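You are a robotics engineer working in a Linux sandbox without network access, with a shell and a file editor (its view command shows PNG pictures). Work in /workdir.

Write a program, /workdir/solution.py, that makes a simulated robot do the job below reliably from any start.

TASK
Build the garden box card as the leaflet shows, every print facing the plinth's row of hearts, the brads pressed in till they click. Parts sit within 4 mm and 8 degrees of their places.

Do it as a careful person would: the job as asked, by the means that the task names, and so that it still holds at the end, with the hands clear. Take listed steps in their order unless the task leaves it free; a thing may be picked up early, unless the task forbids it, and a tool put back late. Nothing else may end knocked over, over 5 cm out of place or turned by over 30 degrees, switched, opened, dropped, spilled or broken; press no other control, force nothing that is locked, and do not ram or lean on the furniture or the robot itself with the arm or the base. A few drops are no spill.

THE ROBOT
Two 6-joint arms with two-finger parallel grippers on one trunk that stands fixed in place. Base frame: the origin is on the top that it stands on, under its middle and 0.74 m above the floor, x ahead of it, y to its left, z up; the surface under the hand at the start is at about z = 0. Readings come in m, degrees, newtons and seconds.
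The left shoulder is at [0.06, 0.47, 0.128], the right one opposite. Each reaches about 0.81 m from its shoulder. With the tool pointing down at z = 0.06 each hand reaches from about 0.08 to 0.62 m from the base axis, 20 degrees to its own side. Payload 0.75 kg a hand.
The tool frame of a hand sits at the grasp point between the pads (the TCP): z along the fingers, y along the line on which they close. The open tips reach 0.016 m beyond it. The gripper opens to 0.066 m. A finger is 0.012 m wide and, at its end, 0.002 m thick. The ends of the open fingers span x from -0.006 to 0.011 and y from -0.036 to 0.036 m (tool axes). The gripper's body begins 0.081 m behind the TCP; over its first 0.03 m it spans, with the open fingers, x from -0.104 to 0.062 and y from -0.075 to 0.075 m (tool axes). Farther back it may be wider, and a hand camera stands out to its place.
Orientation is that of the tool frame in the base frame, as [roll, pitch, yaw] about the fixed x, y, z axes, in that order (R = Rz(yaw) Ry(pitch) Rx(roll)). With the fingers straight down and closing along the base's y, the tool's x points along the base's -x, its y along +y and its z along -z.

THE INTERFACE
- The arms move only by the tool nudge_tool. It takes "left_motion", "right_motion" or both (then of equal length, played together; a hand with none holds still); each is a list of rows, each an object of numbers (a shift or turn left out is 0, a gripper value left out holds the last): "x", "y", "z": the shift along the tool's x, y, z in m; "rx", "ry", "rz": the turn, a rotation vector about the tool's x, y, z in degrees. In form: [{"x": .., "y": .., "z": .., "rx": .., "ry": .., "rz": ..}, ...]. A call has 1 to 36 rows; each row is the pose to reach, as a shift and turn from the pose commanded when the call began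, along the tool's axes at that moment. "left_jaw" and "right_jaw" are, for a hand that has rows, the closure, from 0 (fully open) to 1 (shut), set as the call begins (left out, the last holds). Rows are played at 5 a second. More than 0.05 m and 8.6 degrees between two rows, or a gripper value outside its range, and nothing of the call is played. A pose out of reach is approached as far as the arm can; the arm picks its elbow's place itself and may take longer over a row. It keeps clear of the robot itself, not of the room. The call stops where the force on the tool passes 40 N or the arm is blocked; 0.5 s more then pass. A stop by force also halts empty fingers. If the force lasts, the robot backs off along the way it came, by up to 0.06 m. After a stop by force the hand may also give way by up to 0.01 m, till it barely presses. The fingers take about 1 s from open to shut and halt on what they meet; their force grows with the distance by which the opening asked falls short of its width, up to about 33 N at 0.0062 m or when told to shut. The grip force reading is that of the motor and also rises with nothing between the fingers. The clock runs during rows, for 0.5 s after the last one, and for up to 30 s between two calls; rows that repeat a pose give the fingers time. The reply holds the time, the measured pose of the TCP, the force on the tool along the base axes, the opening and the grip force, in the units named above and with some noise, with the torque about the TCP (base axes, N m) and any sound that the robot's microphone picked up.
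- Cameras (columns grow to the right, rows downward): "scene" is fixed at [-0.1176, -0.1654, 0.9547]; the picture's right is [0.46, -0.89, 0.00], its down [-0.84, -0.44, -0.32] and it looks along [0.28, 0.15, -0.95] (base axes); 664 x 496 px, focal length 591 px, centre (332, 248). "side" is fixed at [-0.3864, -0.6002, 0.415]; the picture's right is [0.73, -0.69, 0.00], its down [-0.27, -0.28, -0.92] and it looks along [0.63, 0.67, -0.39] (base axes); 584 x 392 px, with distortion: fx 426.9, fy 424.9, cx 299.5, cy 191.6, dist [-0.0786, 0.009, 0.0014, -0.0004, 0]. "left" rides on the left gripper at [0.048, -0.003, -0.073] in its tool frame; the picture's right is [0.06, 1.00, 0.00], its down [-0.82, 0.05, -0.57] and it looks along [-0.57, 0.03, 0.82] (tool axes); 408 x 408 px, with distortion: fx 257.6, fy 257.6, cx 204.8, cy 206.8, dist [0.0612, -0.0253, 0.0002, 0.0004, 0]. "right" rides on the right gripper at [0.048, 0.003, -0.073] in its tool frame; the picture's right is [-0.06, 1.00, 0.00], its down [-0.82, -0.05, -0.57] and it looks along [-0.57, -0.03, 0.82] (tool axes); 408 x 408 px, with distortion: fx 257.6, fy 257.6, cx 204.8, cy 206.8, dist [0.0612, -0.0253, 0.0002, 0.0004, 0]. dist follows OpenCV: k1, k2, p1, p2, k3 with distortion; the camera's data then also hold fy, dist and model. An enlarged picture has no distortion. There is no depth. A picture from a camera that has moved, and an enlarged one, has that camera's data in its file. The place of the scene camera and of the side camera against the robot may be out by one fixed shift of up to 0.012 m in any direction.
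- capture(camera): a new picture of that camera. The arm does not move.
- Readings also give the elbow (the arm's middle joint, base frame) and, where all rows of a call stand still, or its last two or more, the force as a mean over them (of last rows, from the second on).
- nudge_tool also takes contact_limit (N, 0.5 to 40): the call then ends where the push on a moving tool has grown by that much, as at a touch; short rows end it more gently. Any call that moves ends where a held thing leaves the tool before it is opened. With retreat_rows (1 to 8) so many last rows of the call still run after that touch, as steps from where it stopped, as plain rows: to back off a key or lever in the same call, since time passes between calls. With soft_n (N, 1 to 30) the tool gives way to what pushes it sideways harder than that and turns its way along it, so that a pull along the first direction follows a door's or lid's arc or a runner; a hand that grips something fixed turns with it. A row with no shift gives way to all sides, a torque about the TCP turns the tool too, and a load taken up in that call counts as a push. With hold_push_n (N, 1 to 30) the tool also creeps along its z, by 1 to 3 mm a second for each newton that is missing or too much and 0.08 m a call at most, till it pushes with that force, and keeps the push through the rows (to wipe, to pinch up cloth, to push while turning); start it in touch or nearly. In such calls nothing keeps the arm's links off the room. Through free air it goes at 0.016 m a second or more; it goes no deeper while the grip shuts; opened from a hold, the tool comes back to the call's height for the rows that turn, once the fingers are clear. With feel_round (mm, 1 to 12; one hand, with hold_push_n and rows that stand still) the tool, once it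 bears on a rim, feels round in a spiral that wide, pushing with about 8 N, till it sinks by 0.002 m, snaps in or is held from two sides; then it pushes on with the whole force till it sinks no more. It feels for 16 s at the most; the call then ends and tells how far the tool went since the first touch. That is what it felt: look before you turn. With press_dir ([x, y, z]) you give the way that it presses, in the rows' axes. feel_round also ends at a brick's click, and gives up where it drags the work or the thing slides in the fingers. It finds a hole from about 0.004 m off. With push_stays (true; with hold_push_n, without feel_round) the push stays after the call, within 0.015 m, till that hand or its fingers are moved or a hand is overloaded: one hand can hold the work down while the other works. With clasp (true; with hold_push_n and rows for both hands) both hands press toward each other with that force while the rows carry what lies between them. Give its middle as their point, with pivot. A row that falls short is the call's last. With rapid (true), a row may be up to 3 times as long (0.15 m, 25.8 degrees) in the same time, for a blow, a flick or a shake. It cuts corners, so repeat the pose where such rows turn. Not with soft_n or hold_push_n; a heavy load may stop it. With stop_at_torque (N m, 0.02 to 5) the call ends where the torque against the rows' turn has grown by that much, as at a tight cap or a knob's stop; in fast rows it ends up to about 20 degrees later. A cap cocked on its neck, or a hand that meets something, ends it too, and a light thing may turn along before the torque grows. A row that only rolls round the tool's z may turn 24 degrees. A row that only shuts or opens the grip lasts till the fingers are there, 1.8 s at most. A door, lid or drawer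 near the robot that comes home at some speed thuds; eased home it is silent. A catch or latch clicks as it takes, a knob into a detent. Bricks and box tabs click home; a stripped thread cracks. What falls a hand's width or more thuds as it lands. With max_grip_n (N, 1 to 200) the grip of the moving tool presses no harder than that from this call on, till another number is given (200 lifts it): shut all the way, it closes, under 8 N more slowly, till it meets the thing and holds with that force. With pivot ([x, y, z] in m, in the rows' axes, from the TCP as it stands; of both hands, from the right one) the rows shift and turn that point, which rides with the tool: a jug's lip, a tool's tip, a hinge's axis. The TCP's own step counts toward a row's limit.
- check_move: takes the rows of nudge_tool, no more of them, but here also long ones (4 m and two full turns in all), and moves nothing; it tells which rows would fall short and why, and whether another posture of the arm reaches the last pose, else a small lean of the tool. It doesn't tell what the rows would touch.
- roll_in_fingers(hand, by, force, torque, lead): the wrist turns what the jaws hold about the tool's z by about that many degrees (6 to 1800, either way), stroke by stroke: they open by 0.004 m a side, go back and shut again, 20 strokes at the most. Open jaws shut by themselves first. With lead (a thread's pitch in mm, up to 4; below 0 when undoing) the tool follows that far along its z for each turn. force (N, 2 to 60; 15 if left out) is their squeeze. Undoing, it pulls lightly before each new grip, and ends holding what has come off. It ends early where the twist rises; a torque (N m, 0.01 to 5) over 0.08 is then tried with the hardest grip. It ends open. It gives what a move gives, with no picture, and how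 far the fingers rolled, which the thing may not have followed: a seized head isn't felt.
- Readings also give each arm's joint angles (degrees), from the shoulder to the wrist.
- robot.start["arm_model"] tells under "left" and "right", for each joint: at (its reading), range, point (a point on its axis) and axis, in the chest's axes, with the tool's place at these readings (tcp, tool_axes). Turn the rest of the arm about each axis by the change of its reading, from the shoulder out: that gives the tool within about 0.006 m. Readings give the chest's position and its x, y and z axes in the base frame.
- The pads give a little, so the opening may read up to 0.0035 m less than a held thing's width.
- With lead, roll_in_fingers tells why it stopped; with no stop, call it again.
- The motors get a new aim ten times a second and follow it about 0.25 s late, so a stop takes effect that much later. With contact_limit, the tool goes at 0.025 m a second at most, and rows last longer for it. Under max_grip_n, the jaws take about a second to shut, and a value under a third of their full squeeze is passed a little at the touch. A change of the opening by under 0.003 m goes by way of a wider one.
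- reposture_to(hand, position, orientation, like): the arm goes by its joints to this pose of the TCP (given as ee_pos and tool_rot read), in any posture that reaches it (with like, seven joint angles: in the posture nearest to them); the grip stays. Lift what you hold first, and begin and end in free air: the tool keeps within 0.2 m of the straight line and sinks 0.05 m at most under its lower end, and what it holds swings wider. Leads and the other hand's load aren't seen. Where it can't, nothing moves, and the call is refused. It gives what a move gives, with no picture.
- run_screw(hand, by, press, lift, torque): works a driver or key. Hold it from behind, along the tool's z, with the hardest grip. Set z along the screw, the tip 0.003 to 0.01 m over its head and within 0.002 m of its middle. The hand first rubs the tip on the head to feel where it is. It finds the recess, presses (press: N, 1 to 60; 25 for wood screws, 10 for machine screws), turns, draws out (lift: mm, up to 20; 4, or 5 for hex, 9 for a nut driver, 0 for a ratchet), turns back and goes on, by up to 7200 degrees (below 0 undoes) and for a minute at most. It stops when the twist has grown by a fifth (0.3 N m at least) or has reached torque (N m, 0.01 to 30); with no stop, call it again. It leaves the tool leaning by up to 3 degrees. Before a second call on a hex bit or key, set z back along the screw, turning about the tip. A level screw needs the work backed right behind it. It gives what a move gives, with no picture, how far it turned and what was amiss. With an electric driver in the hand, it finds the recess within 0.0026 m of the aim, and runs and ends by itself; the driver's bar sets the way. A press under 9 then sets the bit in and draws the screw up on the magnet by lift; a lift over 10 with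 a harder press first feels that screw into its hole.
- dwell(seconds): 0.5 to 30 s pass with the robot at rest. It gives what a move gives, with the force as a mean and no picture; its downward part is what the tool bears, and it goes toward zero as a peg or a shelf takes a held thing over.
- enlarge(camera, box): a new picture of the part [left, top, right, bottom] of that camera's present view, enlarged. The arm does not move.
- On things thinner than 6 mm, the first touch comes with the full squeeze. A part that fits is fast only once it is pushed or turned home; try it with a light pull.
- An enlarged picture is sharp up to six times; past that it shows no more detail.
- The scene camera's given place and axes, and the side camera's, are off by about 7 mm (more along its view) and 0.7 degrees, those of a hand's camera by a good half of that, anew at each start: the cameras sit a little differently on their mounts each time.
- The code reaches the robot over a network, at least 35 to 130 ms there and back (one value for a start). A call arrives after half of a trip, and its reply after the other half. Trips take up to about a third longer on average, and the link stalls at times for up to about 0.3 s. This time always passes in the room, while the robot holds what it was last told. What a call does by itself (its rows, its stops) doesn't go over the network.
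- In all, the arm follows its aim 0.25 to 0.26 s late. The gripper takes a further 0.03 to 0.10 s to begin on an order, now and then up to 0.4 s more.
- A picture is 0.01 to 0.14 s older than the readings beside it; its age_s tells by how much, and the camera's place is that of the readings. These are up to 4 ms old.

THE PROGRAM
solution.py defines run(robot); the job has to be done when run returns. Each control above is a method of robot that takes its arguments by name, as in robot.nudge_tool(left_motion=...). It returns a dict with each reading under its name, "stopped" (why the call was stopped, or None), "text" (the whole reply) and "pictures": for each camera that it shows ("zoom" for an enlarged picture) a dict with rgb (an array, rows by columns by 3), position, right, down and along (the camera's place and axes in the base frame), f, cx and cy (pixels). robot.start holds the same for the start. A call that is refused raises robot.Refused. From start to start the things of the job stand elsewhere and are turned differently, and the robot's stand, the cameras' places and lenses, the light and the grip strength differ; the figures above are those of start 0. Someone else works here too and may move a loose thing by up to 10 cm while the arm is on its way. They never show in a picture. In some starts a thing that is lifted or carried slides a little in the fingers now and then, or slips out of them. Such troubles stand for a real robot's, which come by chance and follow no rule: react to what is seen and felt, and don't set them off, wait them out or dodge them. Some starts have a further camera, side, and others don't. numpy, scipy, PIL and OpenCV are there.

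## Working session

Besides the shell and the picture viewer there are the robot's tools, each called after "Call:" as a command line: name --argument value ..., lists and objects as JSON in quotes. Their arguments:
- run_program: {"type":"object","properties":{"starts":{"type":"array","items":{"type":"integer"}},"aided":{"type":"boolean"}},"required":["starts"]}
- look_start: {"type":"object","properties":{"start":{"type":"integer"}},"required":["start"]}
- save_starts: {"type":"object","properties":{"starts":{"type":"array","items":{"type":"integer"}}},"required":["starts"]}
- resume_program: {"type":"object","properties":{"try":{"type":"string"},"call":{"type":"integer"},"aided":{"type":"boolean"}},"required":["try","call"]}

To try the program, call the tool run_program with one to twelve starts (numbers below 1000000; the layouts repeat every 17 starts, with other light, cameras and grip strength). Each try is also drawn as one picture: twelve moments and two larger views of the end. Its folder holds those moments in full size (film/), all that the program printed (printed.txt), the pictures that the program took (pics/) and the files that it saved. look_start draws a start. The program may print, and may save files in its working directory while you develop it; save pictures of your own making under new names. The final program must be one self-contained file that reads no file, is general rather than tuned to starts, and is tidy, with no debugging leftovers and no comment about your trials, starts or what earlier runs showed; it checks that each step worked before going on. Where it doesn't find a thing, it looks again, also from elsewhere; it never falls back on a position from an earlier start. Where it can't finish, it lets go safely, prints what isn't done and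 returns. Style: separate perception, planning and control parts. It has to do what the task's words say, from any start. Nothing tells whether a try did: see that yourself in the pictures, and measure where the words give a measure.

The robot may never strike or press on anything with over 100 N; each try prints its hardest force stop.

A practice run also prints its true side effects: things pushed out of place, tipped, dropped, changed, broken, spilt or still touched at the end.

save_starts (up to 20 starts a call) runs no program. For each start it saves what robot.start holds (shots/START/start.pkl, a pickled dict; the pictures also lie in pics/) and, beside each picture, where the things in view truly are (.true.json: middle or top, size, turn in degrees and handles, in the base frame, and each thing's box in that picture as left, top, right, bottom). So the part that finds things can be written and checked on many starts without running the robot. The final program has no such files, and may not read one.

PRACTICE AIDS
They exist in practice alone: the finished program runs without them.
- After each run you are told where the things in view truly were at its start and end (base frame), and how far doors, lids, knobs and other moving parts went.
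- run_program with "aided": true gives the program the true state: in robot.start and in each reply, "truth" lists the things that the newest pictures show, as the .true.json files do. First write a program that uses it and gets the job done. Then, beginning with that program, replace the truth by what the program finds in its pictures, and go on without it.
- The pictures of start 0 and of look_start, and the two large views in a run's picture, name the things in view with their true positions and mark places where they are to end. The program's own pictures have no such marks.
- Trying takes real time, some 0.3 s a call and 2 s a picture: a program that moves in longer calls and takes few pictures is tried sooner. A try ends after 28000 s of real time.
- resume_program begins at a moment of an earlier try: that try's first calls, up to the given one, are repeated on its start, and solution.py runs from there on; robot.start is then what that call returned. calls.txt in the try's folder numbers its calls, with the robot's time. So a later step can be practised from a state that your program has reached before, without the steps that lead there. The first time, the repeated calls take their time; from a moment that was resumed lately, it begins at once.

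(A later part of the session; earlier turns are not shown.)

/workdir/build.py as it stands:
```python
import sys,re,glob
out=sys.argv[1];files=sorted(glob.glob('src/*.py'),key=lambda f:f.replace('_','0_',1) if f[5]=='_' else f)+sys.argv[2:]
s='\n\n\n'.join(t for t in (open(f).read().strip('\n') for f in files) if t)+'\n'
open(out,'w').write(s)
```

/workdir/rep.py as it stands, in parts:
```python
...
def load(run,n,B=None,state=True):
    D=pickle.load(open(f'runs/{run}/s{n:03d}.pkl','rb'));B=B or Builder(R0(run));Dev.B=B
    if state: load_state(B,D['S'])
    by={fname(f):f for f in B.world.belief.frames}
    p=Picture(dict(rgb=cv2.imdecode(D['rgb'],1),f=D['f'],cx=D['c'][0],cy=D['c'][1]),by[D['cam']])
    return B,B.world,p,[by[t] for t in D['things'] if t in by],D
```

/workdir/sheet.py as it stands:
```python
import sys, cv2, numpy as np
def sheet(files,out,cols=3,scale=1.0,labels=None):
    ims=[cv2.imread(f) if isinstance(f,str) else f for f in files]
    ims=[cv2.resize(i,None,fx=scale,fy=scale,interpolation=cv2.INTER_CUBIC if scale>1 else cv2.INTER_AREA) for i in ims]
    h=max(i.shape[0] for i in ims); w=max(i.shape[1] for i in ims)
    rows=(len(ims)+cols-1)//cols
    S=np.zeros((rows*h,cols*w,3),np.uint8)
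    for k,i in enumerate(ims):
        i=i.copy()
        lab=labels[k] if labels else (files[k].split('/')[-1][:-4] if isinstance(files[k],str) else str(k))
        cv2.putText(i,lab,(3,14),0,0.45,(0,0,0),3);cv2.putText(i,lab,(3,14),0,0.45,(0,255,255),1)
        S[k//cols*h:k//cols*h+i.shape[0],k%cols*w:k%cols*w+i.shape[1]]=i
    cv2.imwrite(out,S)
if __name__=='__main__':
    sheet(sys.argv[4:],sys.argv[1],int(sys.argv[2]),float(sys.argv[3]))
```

```bash
cd /workdir && sed -n 1,330p src/h_job.py
```

```text
# ======================================================================================
# The job
# ======================================================================================


class Lost(Trouble):
    """A thing is not where it was believed to be."""

    def __init__(self, thing):
        super().__init__("the " + thing.name + " is not where it was")
        self.thing = thing


def corners_of(*things):
    return np.vstack([apply(thing.pose(), thing.shape.corners()) for thing in things])


class Lookout:
    """Takes the pictures that keep the world up to date, and looks for what is missing."""

    BENCH = [(0.1, -0.08), (0.28, -0.27), (0.08, 0.1), (0.02, -0.26), (0.26, 0.05), (0.22, 0.28), (0.02, 0.26)]

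    def __init__(self, robot, world, arms):
        self.robot, self.world, self.arms = robot, world, arms

    def park(self):
        for arm in self.arms.values():
            arm.park()

    def free_arms(self, place):
        arms = [arm for arm in self.arms.values() if not self.world.load(arm.hand.tool)]
        return sorted(arms, key=lambda arm: -arm.hand.sign * (place[1] - 0.03))

    def wide_pictures(self, points, margin):
        """Pictures of a region: from the fixed cameras, then from the hands, from ever new sides."""
        place = points.mean(0)
        self.park()
        for camera in self.world.fixed_cameras.values():
            yield photograph(self.robot, self.world, camera, points, margin)
        for arm, azimuth in itertools.product(self.free_arms(place), (180, 130, 80)):
            for _ in arm.visit(place, azimuth * DEG * arm.hand.sign, 68 * DEG, 0.28, count=1):
                yield arm.photograph()
            arm.park()

    def bench_pictures(self):
        """Pictures that together show the whole bench."""
        self.park()
        for camera in self.world.fixed_cameras.values():
            yield photograph(self.robot, self.world, camera)
        for azimuth, place in itertools.product((100, 170), np.pad(self.BENCH, ((0, 0), (0, 1)))):
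            arm = self.free_arms(place)[0]
            arm.other.park()
            for _ in arm.visit(place, azimuth * DEG * arm.hand.sign, 72 * DEG, 0.27, count=1):
                yield arm.photograph()

    def find(self, thing, span, sigma):
        """Looks for a board that may have been moved, and turned by up to `span` degrees."""
        self.world.belief.loosen(thing, sigma)
        for picture in self.wide_pictures(corners_of(thing), 2 * sigma[0]):
            if self.world.search(picture, thing, np.arange(-span, span + 1, 8) * DEG):
                return
        raise Trouble("the " + thing.name + " cannot be found")

    def see(self, arm, thing, held=None, points=None):
        """Measures a thing with its load, and a part held near it, with one picture of a hand's camera.

        Tells whether the held part was seen.
        """
        world = self.world
        if points is None:
            points = corners_of(*world.with_load(thing), *[held] * bool(held))
        picture = arm.photograph(points, 8 * MM)
        if not world.track(picture, thing):
            raise Lost(thing)
        seen = held and world.track(picture, held)
        if thing is world.plinth:
            world.track_sway(picture)
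        return seen

    def glance(self, arm, thing, held):
        """Adds what the hand's own camera shows of a thing beyond the part that it holds."""
        picture = arm.photograph(corners_of(*self.world.with_load(thing), held), 8 * MM)
        if self.world.track(picture, thing, (0,)):
            self.world.track(picture, held, (0,))
            if thing is self.world.plinth:
                self.world.track_sway(picture)

    def see_from(self, arm, thing, azimuth, elevation, distance):
        for _ in arm.visit(corners_of(*self.world.with_load(thing)).mean(0), azimuth, elevation, distance, count=2):
            try:
                return self.see(arm, thing)
            except Lost:
                continue
        raise Lost(thing)

    def inspect(self, brad, spot):
        """Looks closely at a spot from two sides; if a brad lies there, measures how it rests."""
        world, scores = self.world, []
        for arm in self.free_arms(spot):
            arm.other.park()
            toward = arm.hand.kinematics.points[1] - spot
            for turned in np.radians([-45, 45, -135, 135]):
                for _ in arm.visit(spot, np.arctan2(toward[1], toward[0]) + turned, 52 * DEG, 0.16, count=1):
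                    for board in world.boards_at(spot, 35 * MM):
                        world.track(arm.photograph(), board, (1,))
                    sighting = sight_brad(world, arm.photograph(spot[None], 32 * MM), spot)
                    scores += [sighting.scores] if sighting else []
                    if sighting and len(scores) > 1 and world.adopt_brad(brad, sighting, np.mean(scores, axis=0)):
                        return True
        return False

    def find_brad(self, brad):
        world, tried = self.world, []
        pictures = self.bench_pictures()
        while True:
            while world.spots:
                spot = world.spots.pop(0)
                if all(norm(spot - other) > 15 * MM for other in tried):
                    tried.append(spot)
                    if self.inspect(brad, spot):
                        return
            picture = next(pictures, None)
            if picture is None:
                raise Trouble("a brad cannot be found")
            world.note_spots(brad_spots(world, picture))

    def see_fingertips(self, arm):
        hand = arm.hand
        hand.fingertips.shape = fingertips_shape(hand.gap)
        picture = arm.photograph(apply(hand.pose(), hand.fingertips.shape.rows[:, :3]), 8 * MM)
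        return self.world.confirm(picture, [hand.fingertips], hidden=False)

    def calibrate(self, arm):
        """Learns where the camera sits from the fingertips, and the joints' errors from the plinth."""
        world, sign, known = self.world, arm.hand.sign, 0
        for azimuth, elevation in ((110, 52), (180, 72), (40, 72)):
            for _ in arm.visit(world.plinth.pose()[:3, 3], azimuth * DEG * sign, elevation * DEG, 0.21, count=1):
                known += known < 2 and bool(self.see_fingertips(arm))
                self.see(arm, world.plinth)
        for _ in arm.visit(np.array([0.12, 0.03 + 0.04 * sign, 0]), 130 * DEG * sign, 75 * DEG, 0.25, count=1):
            world.note_spots(brad_spots(world, arm.photograph()))
        arm.park()

    def survey(self):
        world = self.world
        self.find(world.plinth, 180, spread((20, 20, 0), 0))
        for thing in (*world.racks.values(), world.easel):
            self.find(thing, 8, spread((15, 15, 0), 0))
        world.note_spots(brad_spots(world, next(self.bench_pictures())))


class Watch:
    """The free hand's view of a part that the other hand brings to the plinth."""

    def __init__(self, lookout, arm, part, goals, *view):
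        self.lookout, self.arm, self.part, self.post = lookout, arm.other, part, None
        self.posts = self.arm.visit(*view, [arm.plan.solve(pose) for pose in goals])
        self.move_on()
        self.look()

    def move_on(self):
        if not next(self.posts, False):
            raise Trouble("the " + self.part.name + " cannot be seen from any side")
        self.post = self.arm.hand.angles

    def resume(self):
        """Returns to the post after making way for the other arm."""
        try:
            if abs(self.post - self.arm.hand.angles).max() > 4 * DEG:
                self.arm.travel(self.post)
        except Unreachable:
            self.move_on()

    def look(self):
        self.resume()
        self.lookout.see(self.arm, self.lookout.world.plinth)

    def measure(self, thing, points=None):
        """Measures the held part against a thing, from another post if it does not show from this one."""
        self.resume()
        while not self.lookout.see(self.arm, thing, self.part, points):
            self.move_on()


class Builder:
    """The steps of the leaflet."""

    SEARCH = np.array([(0, 0), (0, 0), (0, 0.7), (0, -0.7), (0.8, 0), (-0.8, 0), (0, 0), (0, 1.4), (0, -1.4), (0, 0)]) * MM

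    def __init__(self, robot):
        self.world = World(robot.start)
        left, right = (Arm(robot, self.world, side) for side in ("left", "right"))
        left.other, right.other = right, left
        self.arms = {"left": left, "right": right}
        self.lookout = Lookout(robot, self.world, self.arms)
        self.plans = {}
        self.missed = []         # tool poses at which the fingers did not get what they reached for
        self.origins = {}        # for each arm, the tool pose at which it took its last part

    # ---- what all steps share

    def insist(self, step, *arguments):
        """Repeats a step after looking for what it has lost."""
        for _ in range(4):
            try:
                return step(*arguments)
            except Interrupted as stop:
                self.back_off(stop.arm, stop.slipped)
            except Lost as lost:
                self.look_for(lost.thing)
        return step(*arguments)

    def look_for(self, thing):
        while thing.parent:
            thing = thing.parent
        if thing in self.world.brads:
            self.world.lose_brad(thing)
        else:
            self.lookout.find(thing, 24, World.MOVED * 1.4)

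    def back_off(self, arm, slipped):
        for part in self.world.load(arm.hand.tool):
            if slipped or arm.hand.gap < 0.5 * MM:
                if part not in self.world.brads:
                    raise Trouble("the " + part.name + " has slipped out of the fingers")
                self.world.lose_brad(part)
        arm.withdraw(20 * MM)

    def close_on(self, arm, goal, opening, width, tolerance):
        """Lowers the open fingers round a thing and shuts them; if they miss it, opens and withdraws."""
        try:
            arm.move([goal], 4 * MM)
            arm.settle(goal, tolerance, axes=goal[:3, :3], tries=4)
            if abs(arm.set_gap(0) - width + 0.6 * MM) < 1 * MM + 0.06 * width:
                return True
        except Interrupted:
            pass
        arm.set_gap(opening)
        arm.withdraw(20 * MM)
        return False

    def grasp(self, arm, part, grip, opening, width):
        """Comes down on a part, with a close look at it on the way, and lifts it."""
        world, bearer = self.world, part.parent or part
        arm.approach(part.pose() @ grip, opening, 0.03)
        self.lookout.see(arm, bearer)
        arm.move([raised(part.pose() @ grip, 19 * MM)])
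        if bearer is part:
            self.lookout.see(arm, part)
        goal = part.pose() @ grip
        arm.settle(raised(goal, 17 * MM), (2, 1, 2), axes=goal[:3, :3])
        if not self.close_on(arm, goal, opening, width, (1.2, 0.6, 1.2)):
            self.missed.append(goal)
            world.belief.loosen(bearer, World.SLID)
            raise Lost(bearer)
        self.origins[arm] = arm.hand.pose()
        world.pinched(part, arm.hand, grip)
        world.belief.loosen(bearer, World.SLID * (bearer is not part))

    def offset(self, part, home, point=(0, 0, 0)):
        """How far a point of a part is from its place, as a twist in the axes of the part's home on the plinth."""
        return pose_twist(inv(self.world.plinth.pose() @ home @ shift(*point)) @ part.pose() @ shift(*point))

    # ---- the plinth

    def plinth_grip(self, arm, poses):
        """The tool's pose in the plinth's frame for pinching the wood between two long slots."""
        options = []
        for yaw in (0, np.pi):
            grip = shift(0, -11 * MM, -3 * MM) @ at_tips(tool_axes(yaw))
            try:
                path = arm.plan.line([pose @ grip for pose in poses], 0.02, arm.plan.solve(poses[0] @ grip))
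            except Unreachable:
                continue
            options.append((max(map(arm.plan.strain, path)) + 0.3 * abs(path[-1][5]), grip))
        if not options:
            raise Unreachable("the plinth cannot be turned")
        return min(options, key=lambda option: option[0])[1]

    def face_plinth(self):
        """Slides the plinth to the work place, with its hearts toward the robot."""
        world, arm = self.world, self.arms["left"]
        plinth = world.plinth
        for _ in range(6):
            error = pose_twist(inv(WORK_PLACE) @ plinth.pose())
            if norm(error[:2]) < 8 * MM and abs(error[5]) < 4 * DEG:
                return
            self.make_room()
            arm.other.park()
            poses = plinth_slide(world)
            grip = self.plinth_grip(arm, [plinth.pose()] + poses)
            arm.approach(plinth.pose() @ grip, 42 * MM, 0.06)
            self.lookout.see(arm, plinth)
            arm.move([raised(plinth.pose() @ grip, 9 * MM)], 8 * MM)
            self.lookout.see(arm, plinth)
            arm.settle(raised(plinth.pose() @ grip, 5 * MM), (1.5, 0.45, 1), axes=plinth.pose()[:3, :3])
            arm.sink(plinth.pose() @ grip, 0.5 * MM)
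            if abs(arm.set_gap(0) - 39 * MM) < 4 * MM:
                self.drag_plinth(arm, poses)
            if arm.hand.gap > 35 * MM:
                self.lever_out(arm)
            else:
                arm.withdraw(15 * MM)
                world.belief.loosen(plinth, World.SLID * 4)
            self.lookout.see_from(arm, plinth, 110 * DEG, 55 * DEG, 0.21)
        raise Trouble("the plinth does not come to the work place")

    def drag_plinth(self, arm, poses):
        plinth = self.world.plinth
        grip, level = inv(plinth.pose()) @ arm.hand.pose(), plinth.pose()[2, 3]
        try:
            arm.move([at_height(pose, level) @ grip for pose in poses], 5 * MM, touching=True, hold=2)
        except Interrupted:
            pass
        reached = arm.hand.pose() @ inv(grip)
        plinth.value = flat(*reached[:2, 3], level, heading(reached))

    def lever_out(self, arm):
        """Frees the fingertips, which wedge in the slots: each comes out while the other holds the plinth down."""
        world, start, gap = self.world, arm.hand.pose(), arm.hand.gap
        for sign in (1, -1, 1):
            def rocked(first, second, opening):
                return start @ shift(0, sign * gap / 2, TIP - first * MM) @ turn(x=sign * (second - first) * MM / opening) \
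                    @ shift(0, -sign * opening / 2, -TIP)

            wide = gap + 12 * MM
            arm.move([rocked(0, 0, gap)], 3 * MM, gap=gap + 3.5 * MM, touching=True, hold=3)
            arm.move([rocked(0, 6, gap)], 2 * MM, touching=True)
            arm.move([rocked(0, 6, wide)], 2 * MM, gap=wide, touching=True, hold=2)
            arm.move([rocked(0, 1, wide), rocked(9, 1, wide), rocked(14, 14, wide)], 2 * MM, touching=True)
```

```bash
cd /workdir && sed -n 331,620p src/h_job.py; cat dev.py; cat mk.sh; cat drill2.txt
```

```text
            world.belief.loosen(world.plinth, World.SLID * 4)
            if world.track(arm.photograph(), world.plinth):
                return arm.withdraw(5 * MM)
        raise Trouble("the plinth does not come off the fingers")

    def make_room(self):
        """Sets aside the brads that lie where the plinth is to go."""
        world, brad = self.world, self.world.brads[0]
        for _ in range(8):
            distances = [norm(spot[:2] - WORK_PLACE[:2, 3]) for spot in world.spots]
            if min(distances, default=1) > WORK_RADIUS:
                return
            if self.lookout.inspect(brad, world.spots.pop(np.argmin(distances))):
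                self.take_brad(brad, [])

    # ---- the cards

    def take_card(self, arm, card):
        self.lookout.see_from(arm, card.parent, 170 * DEG * arm.hand.sign, 58 * DEG, 0.25)
        self.plans[card] = CardPlan(arm.plan, card)
        self.grasp(arm, card, self.plans[card].grip, CardPlan.OPEN, 2 * MM)
        arm.withdraw(18 * MM)

    def tab_offset(self, card):
        """How far the lower edge of a card's tab is along, above and across the bottom of its slot."""
        return self.offset(card, self.plans[card].seat, (0, -TAB_DEPTH, 0))[:3]

    def card_goal(self, card, height, along=0.0, across=0.0):
        plan = self.plans[card]
        return self.world.plinth.pose() @ over_seat(plan.seat @ shift(along, 0, across), height, plan.lean) @ inv(card.value)

    def try_slot(self, arm, card, watch, aside):
        """Lines the tab up above its slot and pushes it down; returns where the tab is then seen.

        The hand bends under the push, so nothing else is learnt from that picture.
        """
        world, plinth, plan, half = self.world, self.world.plinth, self.plans[card], (card.shape.tab / 2 - 2) * MM
        arm.move([self.card_goal(card, TAB_DEPTH + 8 * MM)], 8 * MM)
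        watch.measure(plinth)
        self.lookout.glance(arm, plinth, card)
        tab = apply(card.value, [(-half, -TAB_DEPTH, 0), (half, -TAB_DEPTH, 0)])
        arm.move([self.card_goal(card, TAB_DEPTH + 3 * MM, *aside)], 3 * MM, hold=0)
        arm.settle(self.card_goal(card, TAB_DEPTH + 2 * MM, *aside), (0.7, 1.2, 0.5), tab,
                   (plinth.pose() @ plan.seat)[:3, :3], tries=6)
        arm.push(self.card_goal(card, max(plan.early - 1 * MM, 6 * MM), *aside))
        if plan.early < 6 * MM and self.tab_offset(card)[1] < 10.5 * MM:
            arm.push(self.card_goal(card, plan.early or -1 * MM, *aside))
        world.touched(plinth, card)
        before = world.belief.snapshot()
        watch.measure(plinth)
        offset = self.tab_offset(card)
        world.belief.restore(before)
        return offset

    def seat_card(self, arm, card):
        world, plinth, plan = self.world, self.world.plinth, self.plans[card]
        outward = 0.02 * (np.sign(plan.seat[:2, 3] @ plan.seat[:2, 2]) if card.name in WALLS else 1)
        entry = self.card_goal(card, TAB_DEPTH, 0, outward)
        watch = Watch(self.lookout, arm, card, [self.card_goal(card, 0), arm.plan.clear_above(entry, arm.hand.gap, 0.02)],
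                      apply(plinth.pose(), plan.seat[:3, 3] / 2 + 0.02 * UP),
                      heading(plinth.pose()) - (90 - 48 * arm.hand.sign) * DEG, 38 * DEG, 0.3)
        arm.approach(self.card_goal(card, TAB_DEPTH, 0, outward), None, 0.02)
        for aside in self.SEARCH:
            along, height, across = self.try_slot(arm, card, watch, aside)
            if height < max(8 * MM, plan.early + 2.5 * MM) and max(abs(along), abs(across)) < 3 * MM:
                break
            arm.move([raised(arm.hand.pose(), TAB_DEPTH + 4 * MM - height)], 3 * MM, touching=True, hold=0)
        else:
            raise Trouble("the " + card.name + " does not go into its slot")
        drop = max(height, 0) / 2
        arm.set_gap(CardPlan.RELEASED)
        world.attach(card, plinth, PLINTH_SEATS[card.name] @ shift(y=drop), World.STANDING + spread((0, drop / MM, 0), (0, 0, 1)))
        arm.withdraw(18 * MM)
        watch.look()

    def is_home(self, part, home, distance=2.5 * MM, angle=5 * DEG):
        offset = abs(self.offset(part, home))
        return not self.world.holder(part) and offset[:3].max() < distance and offset[3:].max() < angle

    def build_card(self, card):
        arm = self.arms["left" if card.name in RACK_SEATS["left"] else "right"]
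        for _ in range(3):
            if not self.world.holder(card):
                self.take_card(arm, card)
            self.seat_card(arm, card)
            if self.is_home(card, PLINTH_SEATS[card.name]):
                return
        raise Trouble("the " + card.name + " does not sit right")

    # ---- the roof

    def roof_heights(self):
        """How high the roof's two ends are above their places."""
        return apply(inv(self.world.plinth.pose() @ ROOF_ON_WALLS) @ self.world.roof.pose(), ROOF_SLOTS)[:, 2]

    def watch_roof(self, arm, grip):
        home = self.world.plinth.pose() @ ROOF_ON_WALLS
        return Watch(self.lookout, arm, self.world.roof, [home @ grip, raised(home @ grip, 0.04)], home[:3, 3] - 0.02 * UP,
                     heading(home) - (90 - 25 * arm.hand.sign) * DEG, 35 * DEG, 0.24)

    def thread_roof(self, arm, watch):
        """Lowers the roof over the walls' tabs. If the walls lean differently, the one that leans more comes first."""
        world, roof = self.world, self.world.roof
        for aside in np.tile([0, 0, 0, 0.6, -0.6, 0, 1.2, -1.2], 3) * MM:
            threaded, leans = self.roof_heights() < 6.5 * MM, (wall_tabs(world) - ROOF_SLOTS)[:, 0]
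            if threaded.all():
                return
            end = np.argmax(abs(leans) - threaded)
            other_height = 4 if threaded.any() else 12 if np.ptp(leans) < 0.7 * MM else 21

            def goal():
                return over_walls(world, end, 12 * MM, other_height * MM, aside) @ inv(roof.value)

            arm.move([goal()], 3 * MM, touching=True)
            watch.measure(world.plinth, corners_of(roof))
            arm.settle(goal(), (0.35, 1.0, 1.8), apply(roof.value, ROOF_SLOTS[end:end + 1]), roof.pose()[:3, :3])
            arm.dip(self.roof_heights()[end] - (4.5 if threaded.any() else 3) * MM)
            world.touched(roof)
            watch.measure(world.plinth, corners_of(roof))
        raise Trouble("the roof does not go over the walls' tabs")

    def rest_roof(self, arm, watch):
        """Sets the walls upright by the roof, and lets go of it."""
        world, roof = self.world, self.world.roof
        home = world.plinth.pose() @ ROOF_ON_WALLS
        arm.settle(raised(home, 1.5 * MM) @ inv(roof.value), (0.5, 1.0, 1.2), apply(roof.value, ROOF_SLOTS), home[:3, :3])
        arm.move([raised(home, -0.5 * MM) @ inv(roof.value)], 1 * MM, touching=True)
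        arm.set_gap(62 * MM)
        world.attach(roof, world.plinth, ROOF_ON_WALLS, spread((2, 1, 1), (0.5, 0.5, 0.5)))
        arm.withdraw(12 * MM)
        watch.look()

    def build_roof(self):
        world, arm, roof = self.world, self.arms["right"], self.world.roof
        for _ in range(4):
            if self.is_home(roof, ROOF_ON_WALLS):
                return
            if not world.holder(roof):
                on_walls = roof.parent is world.plinth
                if on_walls:
                    arm.other.park()
                self.lookout.see_from(arm, roof.parent, -170 * DEG, 58 * DEG, 0.25)
                swing, grip = roof_grip(arm.plan)
                world.attach(roof, roof.parent, roof.value @ turn(z=swing), world.play(roof))
                self.grasp(arm, roof, grip, MAX_GAP, 52 * MM)
                if not on_walls:
                    arm.withdraw(12 * MM)
            watch = self.watch_roof(arm, inv(roof.value))
            if norm(self.offset(roof, ROOF_ON_WALLS)[:3]) > 0.015:
                arm.approach(over_walls(world, 0, 13 * MM, 13 * MM) @ inv(roof.value), None, 0.012)
                self.lookout.glance(arm, world.plinth, roof)
            watch.measure(world.plinth)
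            self.thread_roof(arm, watch)
            self.rest_roof(arm, watch)
        raise Trouble("the roof does not sit right")

    # ---- the brads

    def take_brad(self, brad, holes):
        """Lifts a brad, and sets it down again unless it can go into a hole from this grip."""
        world = self.world
        plan = self.plans[brad] = BradPlan([arm.plan for arm in self.arms.values()], brad, holes, self.missed)
        arm = self.arms[plan.side]
        arm.other.park()
        brad.attach(None, plan.source, world.play(brad) + spread(0.3, 1))
        self.grasp(arm, brad, plan.grip, BradPlan.OPEN, 18 * MM)
        arm.withdraw(12 * MM)
        if plan.seat is None:
            goal = plan.rest @ inv(brad.value)
            arm.approach(goal, None, 0.015)
            arm.settle(raised(goal, 3 * MM), (2, 2, 1))
            arm.move([goal], 1 * MM, touching=True)
            arm.set_gap(BradPlan.OPEN, rows=6)
            world.attach(brad, None, plan.rest, spread(1, 1))
            world.lose_brad(brad)
            arm.withdraw(20 * MM)

    def seat_brad(self, arm, brad):
        world, roof, seat_pose = self.world, self.world.roof, self.plans[brad].seat

        def goal(height):
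            return raised(roof.pose() @ seat_pose, height) @ inv(brad.value)

        hole, clicks = apply(roof.pose(), seat_pose[:3, 3]), world.clicks
        watch = Watch(self.lookout, arm, brad, [goal(0), goal(0.04)], hole, -130 * DEG * arm.hand.sign, 24 * DEG, 0.2)
        around = hole + block((-0.025, 0.025), (-0.025, 0.025), (0, 0.02))
        arm.approach(goal(PIN), None, 0.015)
        self.lookout.glance(arm, roof, brad)
        for _ in range(6):
            arm.move([goal(PIN + 5 * MM)], 3 * MM, touching=True)
            watch.measure(roof, around)
            arm.settle(goal(PIN + 3 * MM), (0.5, 0.5, 1.5), apply(brad.value, [-PIN * UP]))
            arm.move([goal(2 * MM)], 1.5 * MM, touching=True)
            world.touched(roof, brad)
            self.lookout.see(watch.arm, roof, brad, around)
            if apply(inv(roof.pose()) @ brad.pose(), -PIN * UP)[2] < -2.5 * MM:
                break
        else:
            raise Trouble("a brad does not go into its hole")
        for depth in (0, 1.5, 3, 5, 8, 12, 18):
            if world.clicks == clicks:
                arm.move([goal(-depth * MM)], 1.5 * MM, touching=True, hold=2)
        if world.clicks == clicks:
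            raise Trouble("a brad does not click")
        world.attach(brad, roof, seat_pose, spread((0.4, 0.4, 0.5), (2, 2, 0)))
        watch.look()
        axes = world.plinth.pose()[:3, :3]
        upright = shift(*-axes[:, 0] * self.offset(roof, ROOF_ON_WALLS)[0]) @ arm.hand.pose()
        arm.settle(upright, (0.9, 2, 2), axes=axes, tries=4)
        arm.set_gap(BradPlan.RELEASED)
        arm.withdraw(14 * MM)
        watch.look()

    def build_brad(self, brad):
        world = self.world
        holes = [x for x in BRAD_HOLES if all(abs(other.value[0, 3] - x) > 0.01 for other in world.load(world.roof))]
        for _ in range(5):
            if brad.parent is world.roof:
                return self.build_roof()
            if not world.holder(brad):
                self.lookout.find_brad(brad)
                self.take_brad(brad, holes)
            if world.holder(brad):
                self.seat_brad(self.arms[self.plans[brad].side], brad)
        raise Trouble("a brad cannot be brought into its hole")

    # ---- the end

    def check_all(self):
        """Looks at the finished card from both sides, and measures every part afresh."""
        world, plinth = self.world, self.world.plinth
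        homes = {card: PLINTH_SEATS[name] for name, card in world.cards.items()} | {world.roof: ROOF_ON_WALLS}
        for part in homes:
            world.belief.loosen(part, spread(0.6, 0.4))
        for arm in self.arms.values():
            arm.other.park()
            self.lookout.see_from(arm, plinth, heading(plinth.pose()) - (90 + 50 * arm.hand.sign) * DEG, 35 * DEG, 0.27)
        amiss = [part.name for part, home in homes.items() if not self.is_home(part, home, 3.5 * MM, 7 * DEG)]
        if amiss:
            raise Trouble("out of place: " + ", ".join(amiss))

    def let_go(self):
        """Puts back whatever the hands hold, and takes them away."""
        for arm in self.arms.values():
            for part in self.world.load(arm.hand.tool):
                with suppress(Exception):
                    arm.withdraw(18 * MM)
                    arm.approach(self.origins[arm], None, 0.02)
                    arm.move([self.origins[arm]], 1.5 * MM, touching=True)
                part.parent = None
            with suppress(Exception):
                arm.set_gap(min(arm.hand.gap + 8 * MM, MAX_GAP))
                arm.withdraw(20 * MM)
        for arm in self.arms.values():
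            with suppress(Exception):
                arm.park()

    def steps(self):
        world = self.world
        yield "finding the things", self.lookout.survey
        for arm in self.arms.values():
            yield "calibrating the " + arm.side + " arm", lambda arm=arm: self.insist(self.lookout.calibrate, arm)
        yield "turning the plinth", lambda: self.insist(self.face_plinth)
        for name in PLINTH_SEATS:
            yield name, lambda name=name: self.insist(self.build_card, world.cards[name])
        yield "roof", lambda: self.insist(self.build_roof)
        for brad in world.brads:
            yield brad.name, lambda brad=brad: self.insist(self.build_brad, brad)
        yield "checking the card", lambda: self.insist(self.check_all)
        yield "clearing the hands", self.lookout.park


def run(robot):
    builder = Builder(robot)
    steps = list(builder.steps())
    for index, (name, step) in enumerate(steps):
        try:
            step()
        except Exception as trouble:
            builder.let_go()
            print("Stopped:", trouble)
            print("Not done:", ", ".join(name for name, _ in steps[index:-1]))
            return
    print("The box card is built.")
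import pickle, time, traceback, os, copy
def fname(f): return getattr(f, 'name', None) or 'joints ' + str(f.rows.start)
def dump_state(B):
    W = B.world
    return dict(frames=[(fname(f), fname(f.parent) if getattr(f, 'parent', None) else None, f.value.copy()) for f in W.belief.frames],
                cov=W.belief.covariance.copy(), hands={s: (h.joints.reading.copy(), h.gap) for s, h in W.hands.items()},
                arms={s: (a.aim, a.slack.state.copy(), a.slack.covariance.copy()) for s, a in B.arms.items()},
                plans={c.name: {k: v for k, v in p.__dict__.items() if k not in ('world', 'obstacles', 'seats')} for c, p in B.plans.items()},
                brads=[b.shape is not None for b in W.brads], spots=list(W.spots))
def load_state(B, S):
    W = B.world; by = {fname(f): f for f in W.belief.frames}; n = len(W.belief.covariance); idx = []; src = []
    for k, (name, parent, value) in enumerate(S['frames']):
        if name not in by: continue
        f = by[name]; f.value = value.copy(); idx += list(range(f.rows.start, f.rows.stop)); src += list(range(6 * k, 6 * k + 6))
        if hasattr(f, 'parent'): f.parent = by[parent] if parent else None
    W.belief.covariance[np.ix_(idx, idx)] = S['cov'][np.ix_(src, src)]
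    for s, h in W.hands.items(): h.joints.reading, h.gap = S['hands'][s]
    for s, a in B.arms.items(): a.aim, a.slack.state, a.slack.covariance = S['arms'][s]
    for name, d in S['plans'].items():
        p = CardPlan.__new__(CardPlan); p.__dict__.update(d); B.plans[by[name]] = p
    for b, has in zip(W.brads, S.get('brads') or []): b.shape = brad_shape() if has else None
    W.spots = list(S.get('spots', []))
    W.update_slots()
def overlay(M, pic, things, hands, scale=1.5, gamma=.75):
    e = Edges(pic, things, *M.surroundings(pic, hands)); im = cv2.resize(((pic.rgb[..., ::-1] / 255.) ** gamma * 255).astype(np.uint8), None, fx=scale, fy=scale, interpolation=cv2.INTER_CUBIC)
    if len(e.pixels) == 0: return im
    pl, st = pic.edges_across(e.pixels, e.normals, e.dark, 7); hit = ((abs(pl) < 1.3) & (st > .4)).any(1)
    for p, h in zip(e.pixels, hit): cv2.circle(im, tuple(np.round(((p + .5) * scale - .5) * 8).astype(int).tolist()), 6, (0, 255, 0) if h else (0, 0, 255), -1, cv2.LINE_AA, 3)
    return im
def tw(t): return '[' + ' '.join('%.1f' % v for v in np.asarray(t) / np.repeat((MM, DEG), 3)) + ']'
def mm(t): return '[' + ' '.join('%.1f' % (v / MM) for v in np.ravel(t)) + ']'
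class Dev: B = None; calls = 0; t = 0.; last = None; truth = {}; out = None; n = 0; quiet = False; step = ''
def say(*a):
    if Dev.out is None: Dev.out = open('log.txt', 'w')
    print('%4d' % Dev.calls, *a, file=Dev.out, flush=True)
class Proxy:
    def __init__(s, r, start=None): s.r = r; s.start = start or r.start; s.Refused = r.Refused
    def __getattr__(s, k):
        def call(**kw):
            rep = getattr(s.r, k)(**kw); Dev.calls += 1; Dev.t = rep.get('time_s', Dev.t)
            if 'left_force' in rep: Dev.last = rep
            if rep.get('truth'): Dev.truth = rep['truth']
            if rep.get('stopped'): say('STOPPED', rep['stopped'])
            for l in rep['text'].split('\n'):
                if any(w in l for w in ('sound', 'heard', 'click', 'thud')): say('SOUND', l[:200])
            if Dev.calls < 12: say(k, rep['text'][:600].replace('\n', ' | ')) if k == 'enlarge' and Dev.n == 0 else None
            return rep
        return call
_confirm = World.confirm; _match = Matcher.match; _search = World.search
def match(s, *a):
    Dev.res = _match(s, *a); return Dev.res
Matcher.match = match
def confirm(s, picture, things, needed=0.6, least=20, hidden=True):
    S = dump_state(Dev.B); f = things[0]; c0 = picture.camera.pose(); p0 = f.pose(); v0 = f.value.copy(); t = time.time()
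    r = _confirm(s, picture, things, needed, least, hidden); Dev.n += 1
    rel = pose_twist(inv(inv(c0) @ p0) @ inv(picture.camera.pose()) @ f.pose())
    say('  see', Dev.n, picture.camera.name, '->', f.name, 'OK' if r else 'FAIL', ' '.join('%s%d:%.2f' % (t_.name[:3], n, sh) for t_, (n, sh) in zip(things, Dev.res) if n), 'rel', tw(rel), 'own', tw(pose_twist(inv(v0) @ f.value)), '%.1fs' % (time.time() - t))
    if not Dev.quiet:
        cv2.imwrite('o%03d.jpg' % Dev.n, overlay(s.matcher, picture, things, s.hands.values() if hidden else []), [cv2.IMWRITE_JPEG_QUALITY, 88])
        pickle.dump(dict(S=S, rgb=cv2.imencode('.png', picture.rgb)[1], f=picture.focal, c=picture.centre + .5, cam=picture.camera.name, things=[t_.name for t_ in things]), open('s%03d.pkl' % Dev.n, 'wb'))
    return r
World.confirm = confirm
_settle = Arm.settle
def settle(s, goal, tolerance, points=((0, 0, TIP),), axes=np.eye(3), tries=8):
    c = Dev.calls; e0 = s.misfit(goal, points, axes); _settle(s, goal, tolerance, points, axes, tries)
    say('  settle', s.side, Dev.calls - c, mm(e0), '->', mm(s.misfit(goal, points, axes)))
Arm.settle = settle
_move = Arm.move
def move(s, poses, step=0.01, **o):
    _move(s, poses, step, **o)
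    if o.get('touching'): say('  touch', s.side, 'err', mm(s.misfit(poses[-1], ((0, 0, TIP),), np.eye(3))), 'F', Dev.last[s.side + '_force'], 'gap', Dev.last[s.side + '_finger_gap'])
Arm.move = move
_gap = Arm.set_gap
def set_gap(s, gap, *a, **o):
    g = _gap(s, gap, *a, **o); say('  gap', s.side, mm(gap), mm(g), Dev.last[s.side + '_gripper_force']); return g
Arm.set_gap = set_gap
_se = Builder.offset
def offset(s, part, *a):
    e = _se(s, part, *a); say('  offset', part.name, tw(e)); return e
Builder.offset = offset
_rh = Builder.roof_heights
def roof_heights(s):
    h = _rh(s); W = s.world
    say('  roof', mm(apply(inv(W.plinth.pose() @ ROOF_ON_WALLS) @ W.roof.pose(), ROOF_SLOTS) - ROOF_SLOTS), 'tabs', mm([apply(W.cards[n].value, (0, .114, 0))[:2] for n in WALLS] - ROOF_SLOTS[:, :2])); return h
Builder.roof_heights = roof_heights
_bp = BradPlan.__init__
def bp(P, *a):
    t = time.time(); _bp(P, *a)
    say('  bradplan', P.side, 'angle', P.angle, 'at', mm(P.source[:3, 3]), 'axis', P.source[:3, 2].round(2), 'hole %d spin %d' % (P.seat[0, 3] / MM, heading(P.seat) / DEG) if P.seat is not None else 'REST ' + mm(P.rest[:3, 3]) + str(P.rest[:3, 2].round(2)), '%.1fs' % (time.time() - t))
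BradPlan.__init__ = bp
_sb = sight_brad
def sight_brad(world, picture, spot):
    S = _sb(world, picture, spot); best = {}
    if S:
        for k in np.argsort(-S.scores): best.setdefault(round(S.ATTITUDES[k][0] / DEG), (round(S.ATTITUDES[k][1] / DEG), round(float(S.scores[k]), 3)))
    say('  sight', picture.camera.name, mm(spot), best); cv2.imwrite('b%03d.png' % Dev.calls, picture.rgb[..., ::-1]); return S
_ns = World.note_spots
def note_spots(s, spots):
    _ns(s, spots); say('  spots', *map(mm, spots), 'all', len(s.spots))
World.note_spots = note_spots
_lf = Builder.look_for
def look_for(s, thing):
    say('LOST', thing.name); _lf(s, thing)
Builder.look_for = look_for
_cp = CardPlan.__init__
def cp(s, planner, card, *a):
    _cp(s, planner, card, *a); U = turn(x=90 * DEG) @ s.grip @ shift(3 * MM, 0, TIP)
    say('  plan', card.name, planner.hand.side, mm(U[:3, 3]), 'tilt', np.degrees(np.arcsin(U[0, 2])).round(), 'early', s.early)
CardPlan.__init__ = cp
def status(B):
    W = B.world; P = W.plinth.pose()
    say('  state plinth', mm(P[:3, 3]), np.degrees(heading(P)).round(1), *['%s %s %s' % (k, np.degrees(h.joints.value).round(1), tw(pose_twist(h.tool.value))) for k, h in W.hands.items()])
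    for t in Dev.truth:
        if t['name'] == 'slotted plinth': say('  truth plinth', t['centre'], t['yaw'])
def run(robot):
    start = None
    if RESUME:
        start = pickle.load(open(RESUME[0] + '/start.pkl', 'rb')); S = pickle.load(open(RESUME[0] + '/' + RESUME[1], 'rb')); Dev.calls = S['calls']
    R = Proxy(robot, start); pickle.dump({k: v for k, v in R.start.items()}, open('start.pkl', 'wb'))
    Dev.B = B = Builder(R); steps = list(STEPS(B) if STEPS else B.steps()); first = 0
    if RESUME: load_state(B, S); first = [n for n, _ in steps].index(S['next'] if len(RESUME) < 3 else RESUME[2])
    t0 = time.time(); done = []
    for index, (name, step) in list(enumerate(steps))[first:]:
        S = dump_state(B); S.update(calls=Dev.calls, next=name); pickle.dump(S, open('ck_%s.pkl' % name.replace(' ', '_'), 'wb'))
        say('==', name, 'sim', round(Dev.t), 'real', round(time.time() - t0)); Dev.step = name
        try: step(); status(B)
        except Exception as e:
            say(traceback.format_exc()); print('FAILED', name, repr(e)); B.let_go(); break
    S = dump_state(B); S.update(calls=Dev.calls, next=''); pickle.dump(S, open('ck_end.pkl', 'wb'))
    print('end', Dev.calls, round(Dev.t), round(time.time() - t0))
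RESUME = None; STEPS = None
_follow = Arm.follow
def follow(s, path, gap=None, hold=1, touching=False, **o):
    q0 = s.hand.angles.copy(); st = s.slack.state.copy(); a0 = s.aim; _follow(s, path, gap, hold, touching, **o)
    with open('joints.pkl', 'ab') as f: pickle.dump(dict(call=Dev.calls, side=s.side, q0=q0, path=np.array(path), a0=a0, aim=s.aim, q=s.hand.angles.copy(), state=st, hold=hold, touching=touching, gap=gap), f)
Arm.follow = follow
#!/bin/bash
# mk.sh [python snippet appended to the dev build]
printf '%s\n' "$1" > /tmp/extra.py
python3 build.py solution.py dev.py /tmp/extra.py && python3 -m py_compile solution.py
import random
RND=random.Random(int(time.time()*1000)+os.getpid())
Dev.drop=False
_travel=Arm.travel
def travel(s,angles,gap=None):
    load=s.world.load(s.hand.tool)
    if Dev.drop and load:
        Dev.drop=False; path=s.plan.route(angles,s.hand.gap); k=RND.randrange(0,len(path))
        if k: s.follow(path[:k],hold=0,touching=True)
        s.follow(path[k:k+2],s.hand.gap+6*MM,hold=1,touching=True); say('DROPPED',load[0].name,k,len(path),mm(load[0].pose()[:3,3]))
        raise Interrupted(s,'the held thing left the tool')
    _travel(s,angles,gap)
Arm.travel=travel
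def keep(B,pic,tag,**k):
    pickle.dump(dict(S=dump_state(B),rgb=cv2.imencode('.png',pic.rgb)[1],f=pic.focal,c=pic.centre+.5,cam=pic.camera.name,things=[],truth=Dev.truth,**k),open(tag+'.pkl','wb'))
def STEPS(B):
    W=B.world; n=[0]
    def maybe(part,step,p):
        Dev.drop=RND.random()<p
        try: step()
        except Interrupted as stop:
            if Dev.drop or not stop.slipped: raise
            was=part.pose(); centre=apply(was,part.shape.corners().mean(0)); W.attach(part,None,shift(z=-1),spread(0,0)); stop.arm.withdraw(20*MM)
            n[0]+=1; pts=np.r_[centre[:2],0.01]+block((-.12,.12),(-.12,.12),(0,))
            for k,pic in enumerate(itertools.islice(B.lookout.wide_pictures(pts,0),len(W.fixed_cameras)+3)): keep(B,pic,'d%d_%d'%(n[0],k),part=part.name,was=was)
            say('TRUTH',[t for t in Dev.truth if t.get('tilt',0)>4 or t['name']=='roof strip'])
    for name,step in B.steps():
        if name in W.cards: yield name,lambda name=name:maybe(W.cards[name],lambda:B.build_card(W.cards[name]),.08 if 'wall' in name else .3)
        elif name=='roof': yield name,lambda:maybe(W.roof,B.build_roof,.3); return
        else: yield name,step
```

```bash
cd /workdir && cat ed.py rep.py lg.sh && python3 -c "
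import pickle,numpy as np
s=pickle.load(open('runs/024_start27/start.pkl','rb'))
print(s['arm_model']['left']['range'])
" ; ls runs | tail -30; grep -n "lever_out\|Unreach" -B8 runs/024_start27/log.txt | head -70
```

```text
import glob
def sub(f,a,b,n=1):
    f=glob.glob('/workdir/src/'+f+'_*.py')[0] if '.' not in f else f
    s=open(f).read(); assert a in s,(f,a); open(f,'w').write(s.replace(a,b) if n==0 else s.replace(a,b,n))
import sys,os,pickle
os.system('python3 build.py /tmp/r%d.py dev.py'%os.getpid());exec(compile(open('/tmp/r%d.py'%os.getpid()).read(),'/tmp/r%d.py'%os.getpid(),'exec'))
from sheet import sheet
Dev.quiet=True;Dev.out=sys.stdout
class R0:
    Refused=Exception
    def __init__(s,run): s.start=pickle.load(open(f'runs/{run}/start.pkl','rb'))
def load(run,n,B=None,state=True):
    D=pickle.load(open(f'runs/{run}/s{n:03d}.pkl','rb'));B=B or Builder(R0(run));Dev.B=B
    if state: load_state(B,D['S'])
    by={fname(f):f for f in B.world.belief.frames}
    p=Picture(dict(rgb=cv2.imdecode(D['rgb'],1),f=D['f'],cx=D['c'][0],cy=D['c'][1]),by[D['cam']])
    return B,B.world,p,[by[t] for t in D['things'] if t in by],D
#!/bin/bash
# lg.sh run from to
awk -v a=$2 -v b=$3 '($1+0>=a && $1+0<=b) || !/^ *[0-9]/' runs/$1/log.txt | python3 -c "
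import sys,re
for l in sys.stdin:
    l=l.rstrip()
    if ' see ' in l:
        sh=re.findall(r'(\w{3})(\d+):(\d\.\d\d)',l)
        if len(sh)>3:
            keep=[s for k,s in enumerate(sh) if k==0 or float(s[2])<.6 and int(s[1])>20]
            l=re.sub(r'(\w{3}\d+:\d\.\d\d )+',' '.join('%s%s:%s'%s for s in keep)+' (%d) '%len(sh),l,count=1)
        l=re.sub(r' \d+\.\ds$','',l).replace('-0.0','0').replace('0.0 ','0 ').replace(' 0.0]',' 0]')
        if 'FAIL' in l: l=l.split(' rel')[0]
    if 'state plinth' in l or 'truth plinth' in l: continue
    print(re.sub(' +',' ',l)[:170])
"
[[-175.0, 175.0], [-104.0, 70.0], [0.0, 0.0], [2.0, 178.0], [-175.0, 175.0], [-105.0, 126.0], [-175.0, 175.0]]
020_start5
021_start5
022_start11
022_start12
022_start6
022_start7
022_start8
022_start9
023_start11
023_start12
023_start13
023_start14
023_start15
023_start16
023_start19
023_start22
023_start23
023_start25
023_start37
023_start7
024_start13
024_start18
024_start21
024_start22
024_start26
024_start27
024_start29
024_start31
024_start33
024_start7
52-    try: step(); status(B)
53-         ~~~~^^
54-  File "solution.py", line 2360, in <lambda>
55-    yield "turning the plinth", lambda: self.insist(self.face_plinth)
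56-                                        ~~~~~~~~~~~^^^^^^^^^^^^^^^^^^
57-  File "solution.py", line 1973, in insist
58-    return step(*arguments)
59-  File "solution.py", line 2068, in face_plinth
60:    self.lever_out(arm)
61-    ~~~~~~~~~~~~~~^^^^^
62:  File "solution.py", line 2095, in lever_out
--
67-    ~~~~~^^^^^^^^^^^^^^^^^^^^^
68-  File "solution.py", line 1653, in move
69-    self.follow(self.plan.line(poses, step), **options)
70-                ~~~~~~~~~~~~~~^^^^^^^^^^^^^
71-  File "solution.py", line 1192, in line
72-    path.append(self.solve(between(here, goal, (k + 1) / count), path[-1]))
73-                ~~~~~~~~~~^^^^^^^^^^^^^^^^^^^^^^^^^^^^^^^^^^^^^^^^^^^^^^^^
74-  File "solution.py", line 1174, in solve
75:    raise Unreachable("no allowed posture")
76:<run_path>.Unreachable: no allowed posture
```

```bash
cd /workdir && ./lg.sh 024_start27 20 200 | sed -n 1,60p | cut -c1-150; grep "truth plinth" runs/024_start27/log.txt | head -3
```

```text
 20 == calibrating the right arm sim 37 real 48
 22 see 10 right -> right fingertips OK rig73:1.00 rel [0.8 -5.3 -1.8 0.1 0 0.3] own [0 0 0 0 0 0]
 23 see 11 right -> plinth OK pli787:0.87 rel [-2.2 -2.6 -1.2 -1.0 0.8 2.7] own [-0.1 -1.2 0 0 0 0.1]
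 25 see 12 right -> right fingertips OK rig74:1.00 rel [0 0 0 0 0 0] own [0 0 0 0 0 0]
 26 see 13 right -> plinth OK pli865:0.90 rel [-1.0 0.2 0.2 -0.1 0.3 -0.1] own [-0.2 -0.7 0 0 0 0.1]
 28 see 14 right -> plinth OK pli845:0.82 rel [-0.4 0.5 -0.1 0.1 -0.1 0] own [-0.5 1.5 0 0 0 -0.1]
 30 spots [81.4 40.9 11.0] [87.9 -51.6 11.0] [119.2 -109.9 11.0] all 3
 31 == turning the plinth sim 61 real 77
 33 sight left [81.4 40.9 11.0] {0: (0, 0.954), 44: (350, 0.911), 90: (40, 0.856), 180: (0, 0.81)}
 35 sight left [81.4 40.9 11.0] {44: (120, 0.934), 0: (0, 0.93), 180: (0, 0.856), 90: (150, 0.816)}
 35 see 15 left -> brad 1 OK bra88:0.97 rel [-0.3 0 -0.6 -0.4 -0.3 -1.1] own [-0.1 -0.8 -0.2 -0.5 -0.3 -1.1]
 35 bradplan right angle -10 at [81.5 39.4 7.8] axis [-0.01 0. 1. ] REST [50.0 -90.0 8.0][0. 0. 1.] 3.3s
 39 see 16 right -> brad 1 OK bra60:1.00 rel [0.8 -0.8 -0.2 0.2 -0.3 0] own [0.4 -0.5 0 0.2 -0.3 0]
 41 see 17 right -> brad 1 OK bra60:1.00 rel [-0.1 -0.2 0.1 0 -0.2 0] own [0 0 0 0 -0.2 0]
 42 settle right 1 [0.1 0.2 -3.9] -> [-0.7 -0.6 0.6]
 46 settle right 3 [-0.4 0.9 -0.8] -> [-0.0 -0.6 0.7]
 48 gap right [0.0] [16.2] 31.0
 49 touch right err [-0.5 -1.1 -2.7] F [0.4, 1.2, -2.0] gap 0.0162
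 54 settle right 1 [-0.8 0.5 12.5] -> [-0.1 -0.9 -0.9]
 55 touch right err [-0.1 -1.0 1.0] F [-1.1, 0.6, 1.1] gap 0.0162
 56 gap right [31.0] [31.0] 0.1
 57 touch right err [0.0 0.4 2.2] F [0.2, 0.6, -2.6] gap 0.031
 63 see 18 left -> plinth OK pli574:0.85 rel [-0.2 -0.1 -0.3 0 0.1 0] own [0.2 0.1 0 0 0 0]
 65 see 19 left -> plinth OK pli416:0.85 rel [-0.1 0.2 -0.1 0 0 0] own [0.1 0 0 0 0 0]
 69 settle left 4 [-0.2 -0.8 3.7] -> [-0.1 -0.2 -0.1]
 70 touch left err [-0.2 0.0 -1.0] F [0.7, -1.3, 1.4] gap 0.0419
 72 gap left [0.0] [40.8] 27.8
 74 touch left err [2.4 -1.8 -0.2] F [2.0, -5.6, 0.9] gap 0.0408
 75 touch left err [-0.2 0.1 -0.1] F [-0.5, 2.1, -1.4] gap 0.0414
 75 Traceback (most recent call last):
 File "solution.py", line 2509, in run
 try: step(); status(B)
 ~~~~^^
 File "solution.py", line 2360, in <lambda>
 yield "turning the plinth", lambda: self.insist(self.face_plinth)
 ~~~~~~~~~~~^^^^^^^^^^^^^^^^^^
 File "solution.py", line 1973, in insist
 return step(*arguments)
 File "solution.py", line 2068, in face_plinth
 self.lever_out(arm)
 ~~~~~~~~~~~~~~^^^^^
 File "solution.py", line 2095, in lever_out
 arm.move([rocked(0, 6, gap)], 2 * MM, touching=True)
 ~~~~~~~~^^^^^^^^^^^^^^^^^^^^^^^^^^^^^^^^^^^^^^^^^^^^
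 File "solution.py", line 2453, in move
 _move(s, poses, step, **o)
 ~~~~~^^^^^^^^^^^^^^^^^^^^^
 File "solution.py", line 1653, in move
 self.follow(self.plan.line(poses, step), **options)
 ~~~~~~~~~~~~~~^^^^^^^^^^^^^
 File "solution.py", line 1192, in line
 path.append(self.solve(between(here, goal, (k + 1) / count), path[-1]))
 ~~~~~~~~~~^^^^^^^^^^^^^^^^^^^^^^^^^^^^^^^^^^^^^^^^^^^^^^^^
 File "solution.py", line 1174, in solve
 raise Unreachable("no allowed posture")
<run_path>.Unreachable: no allowed posture

 76 gap left [49.4] [41.4] 0.1
 77 touch left err [-0.3 3.0 -8.1] F [0.0, -0.6, -4.1] gap 0.0414
 79 gap right [39.0] [39.0] 0.1
   9   truth plinth [0.218, -0.014, 0.009] 103.0
  20   truth plinth [0.218, -0.014, 0.009] 103.0
  31   truth plinth [0.218, -0.014, 0.009] 103.0
```

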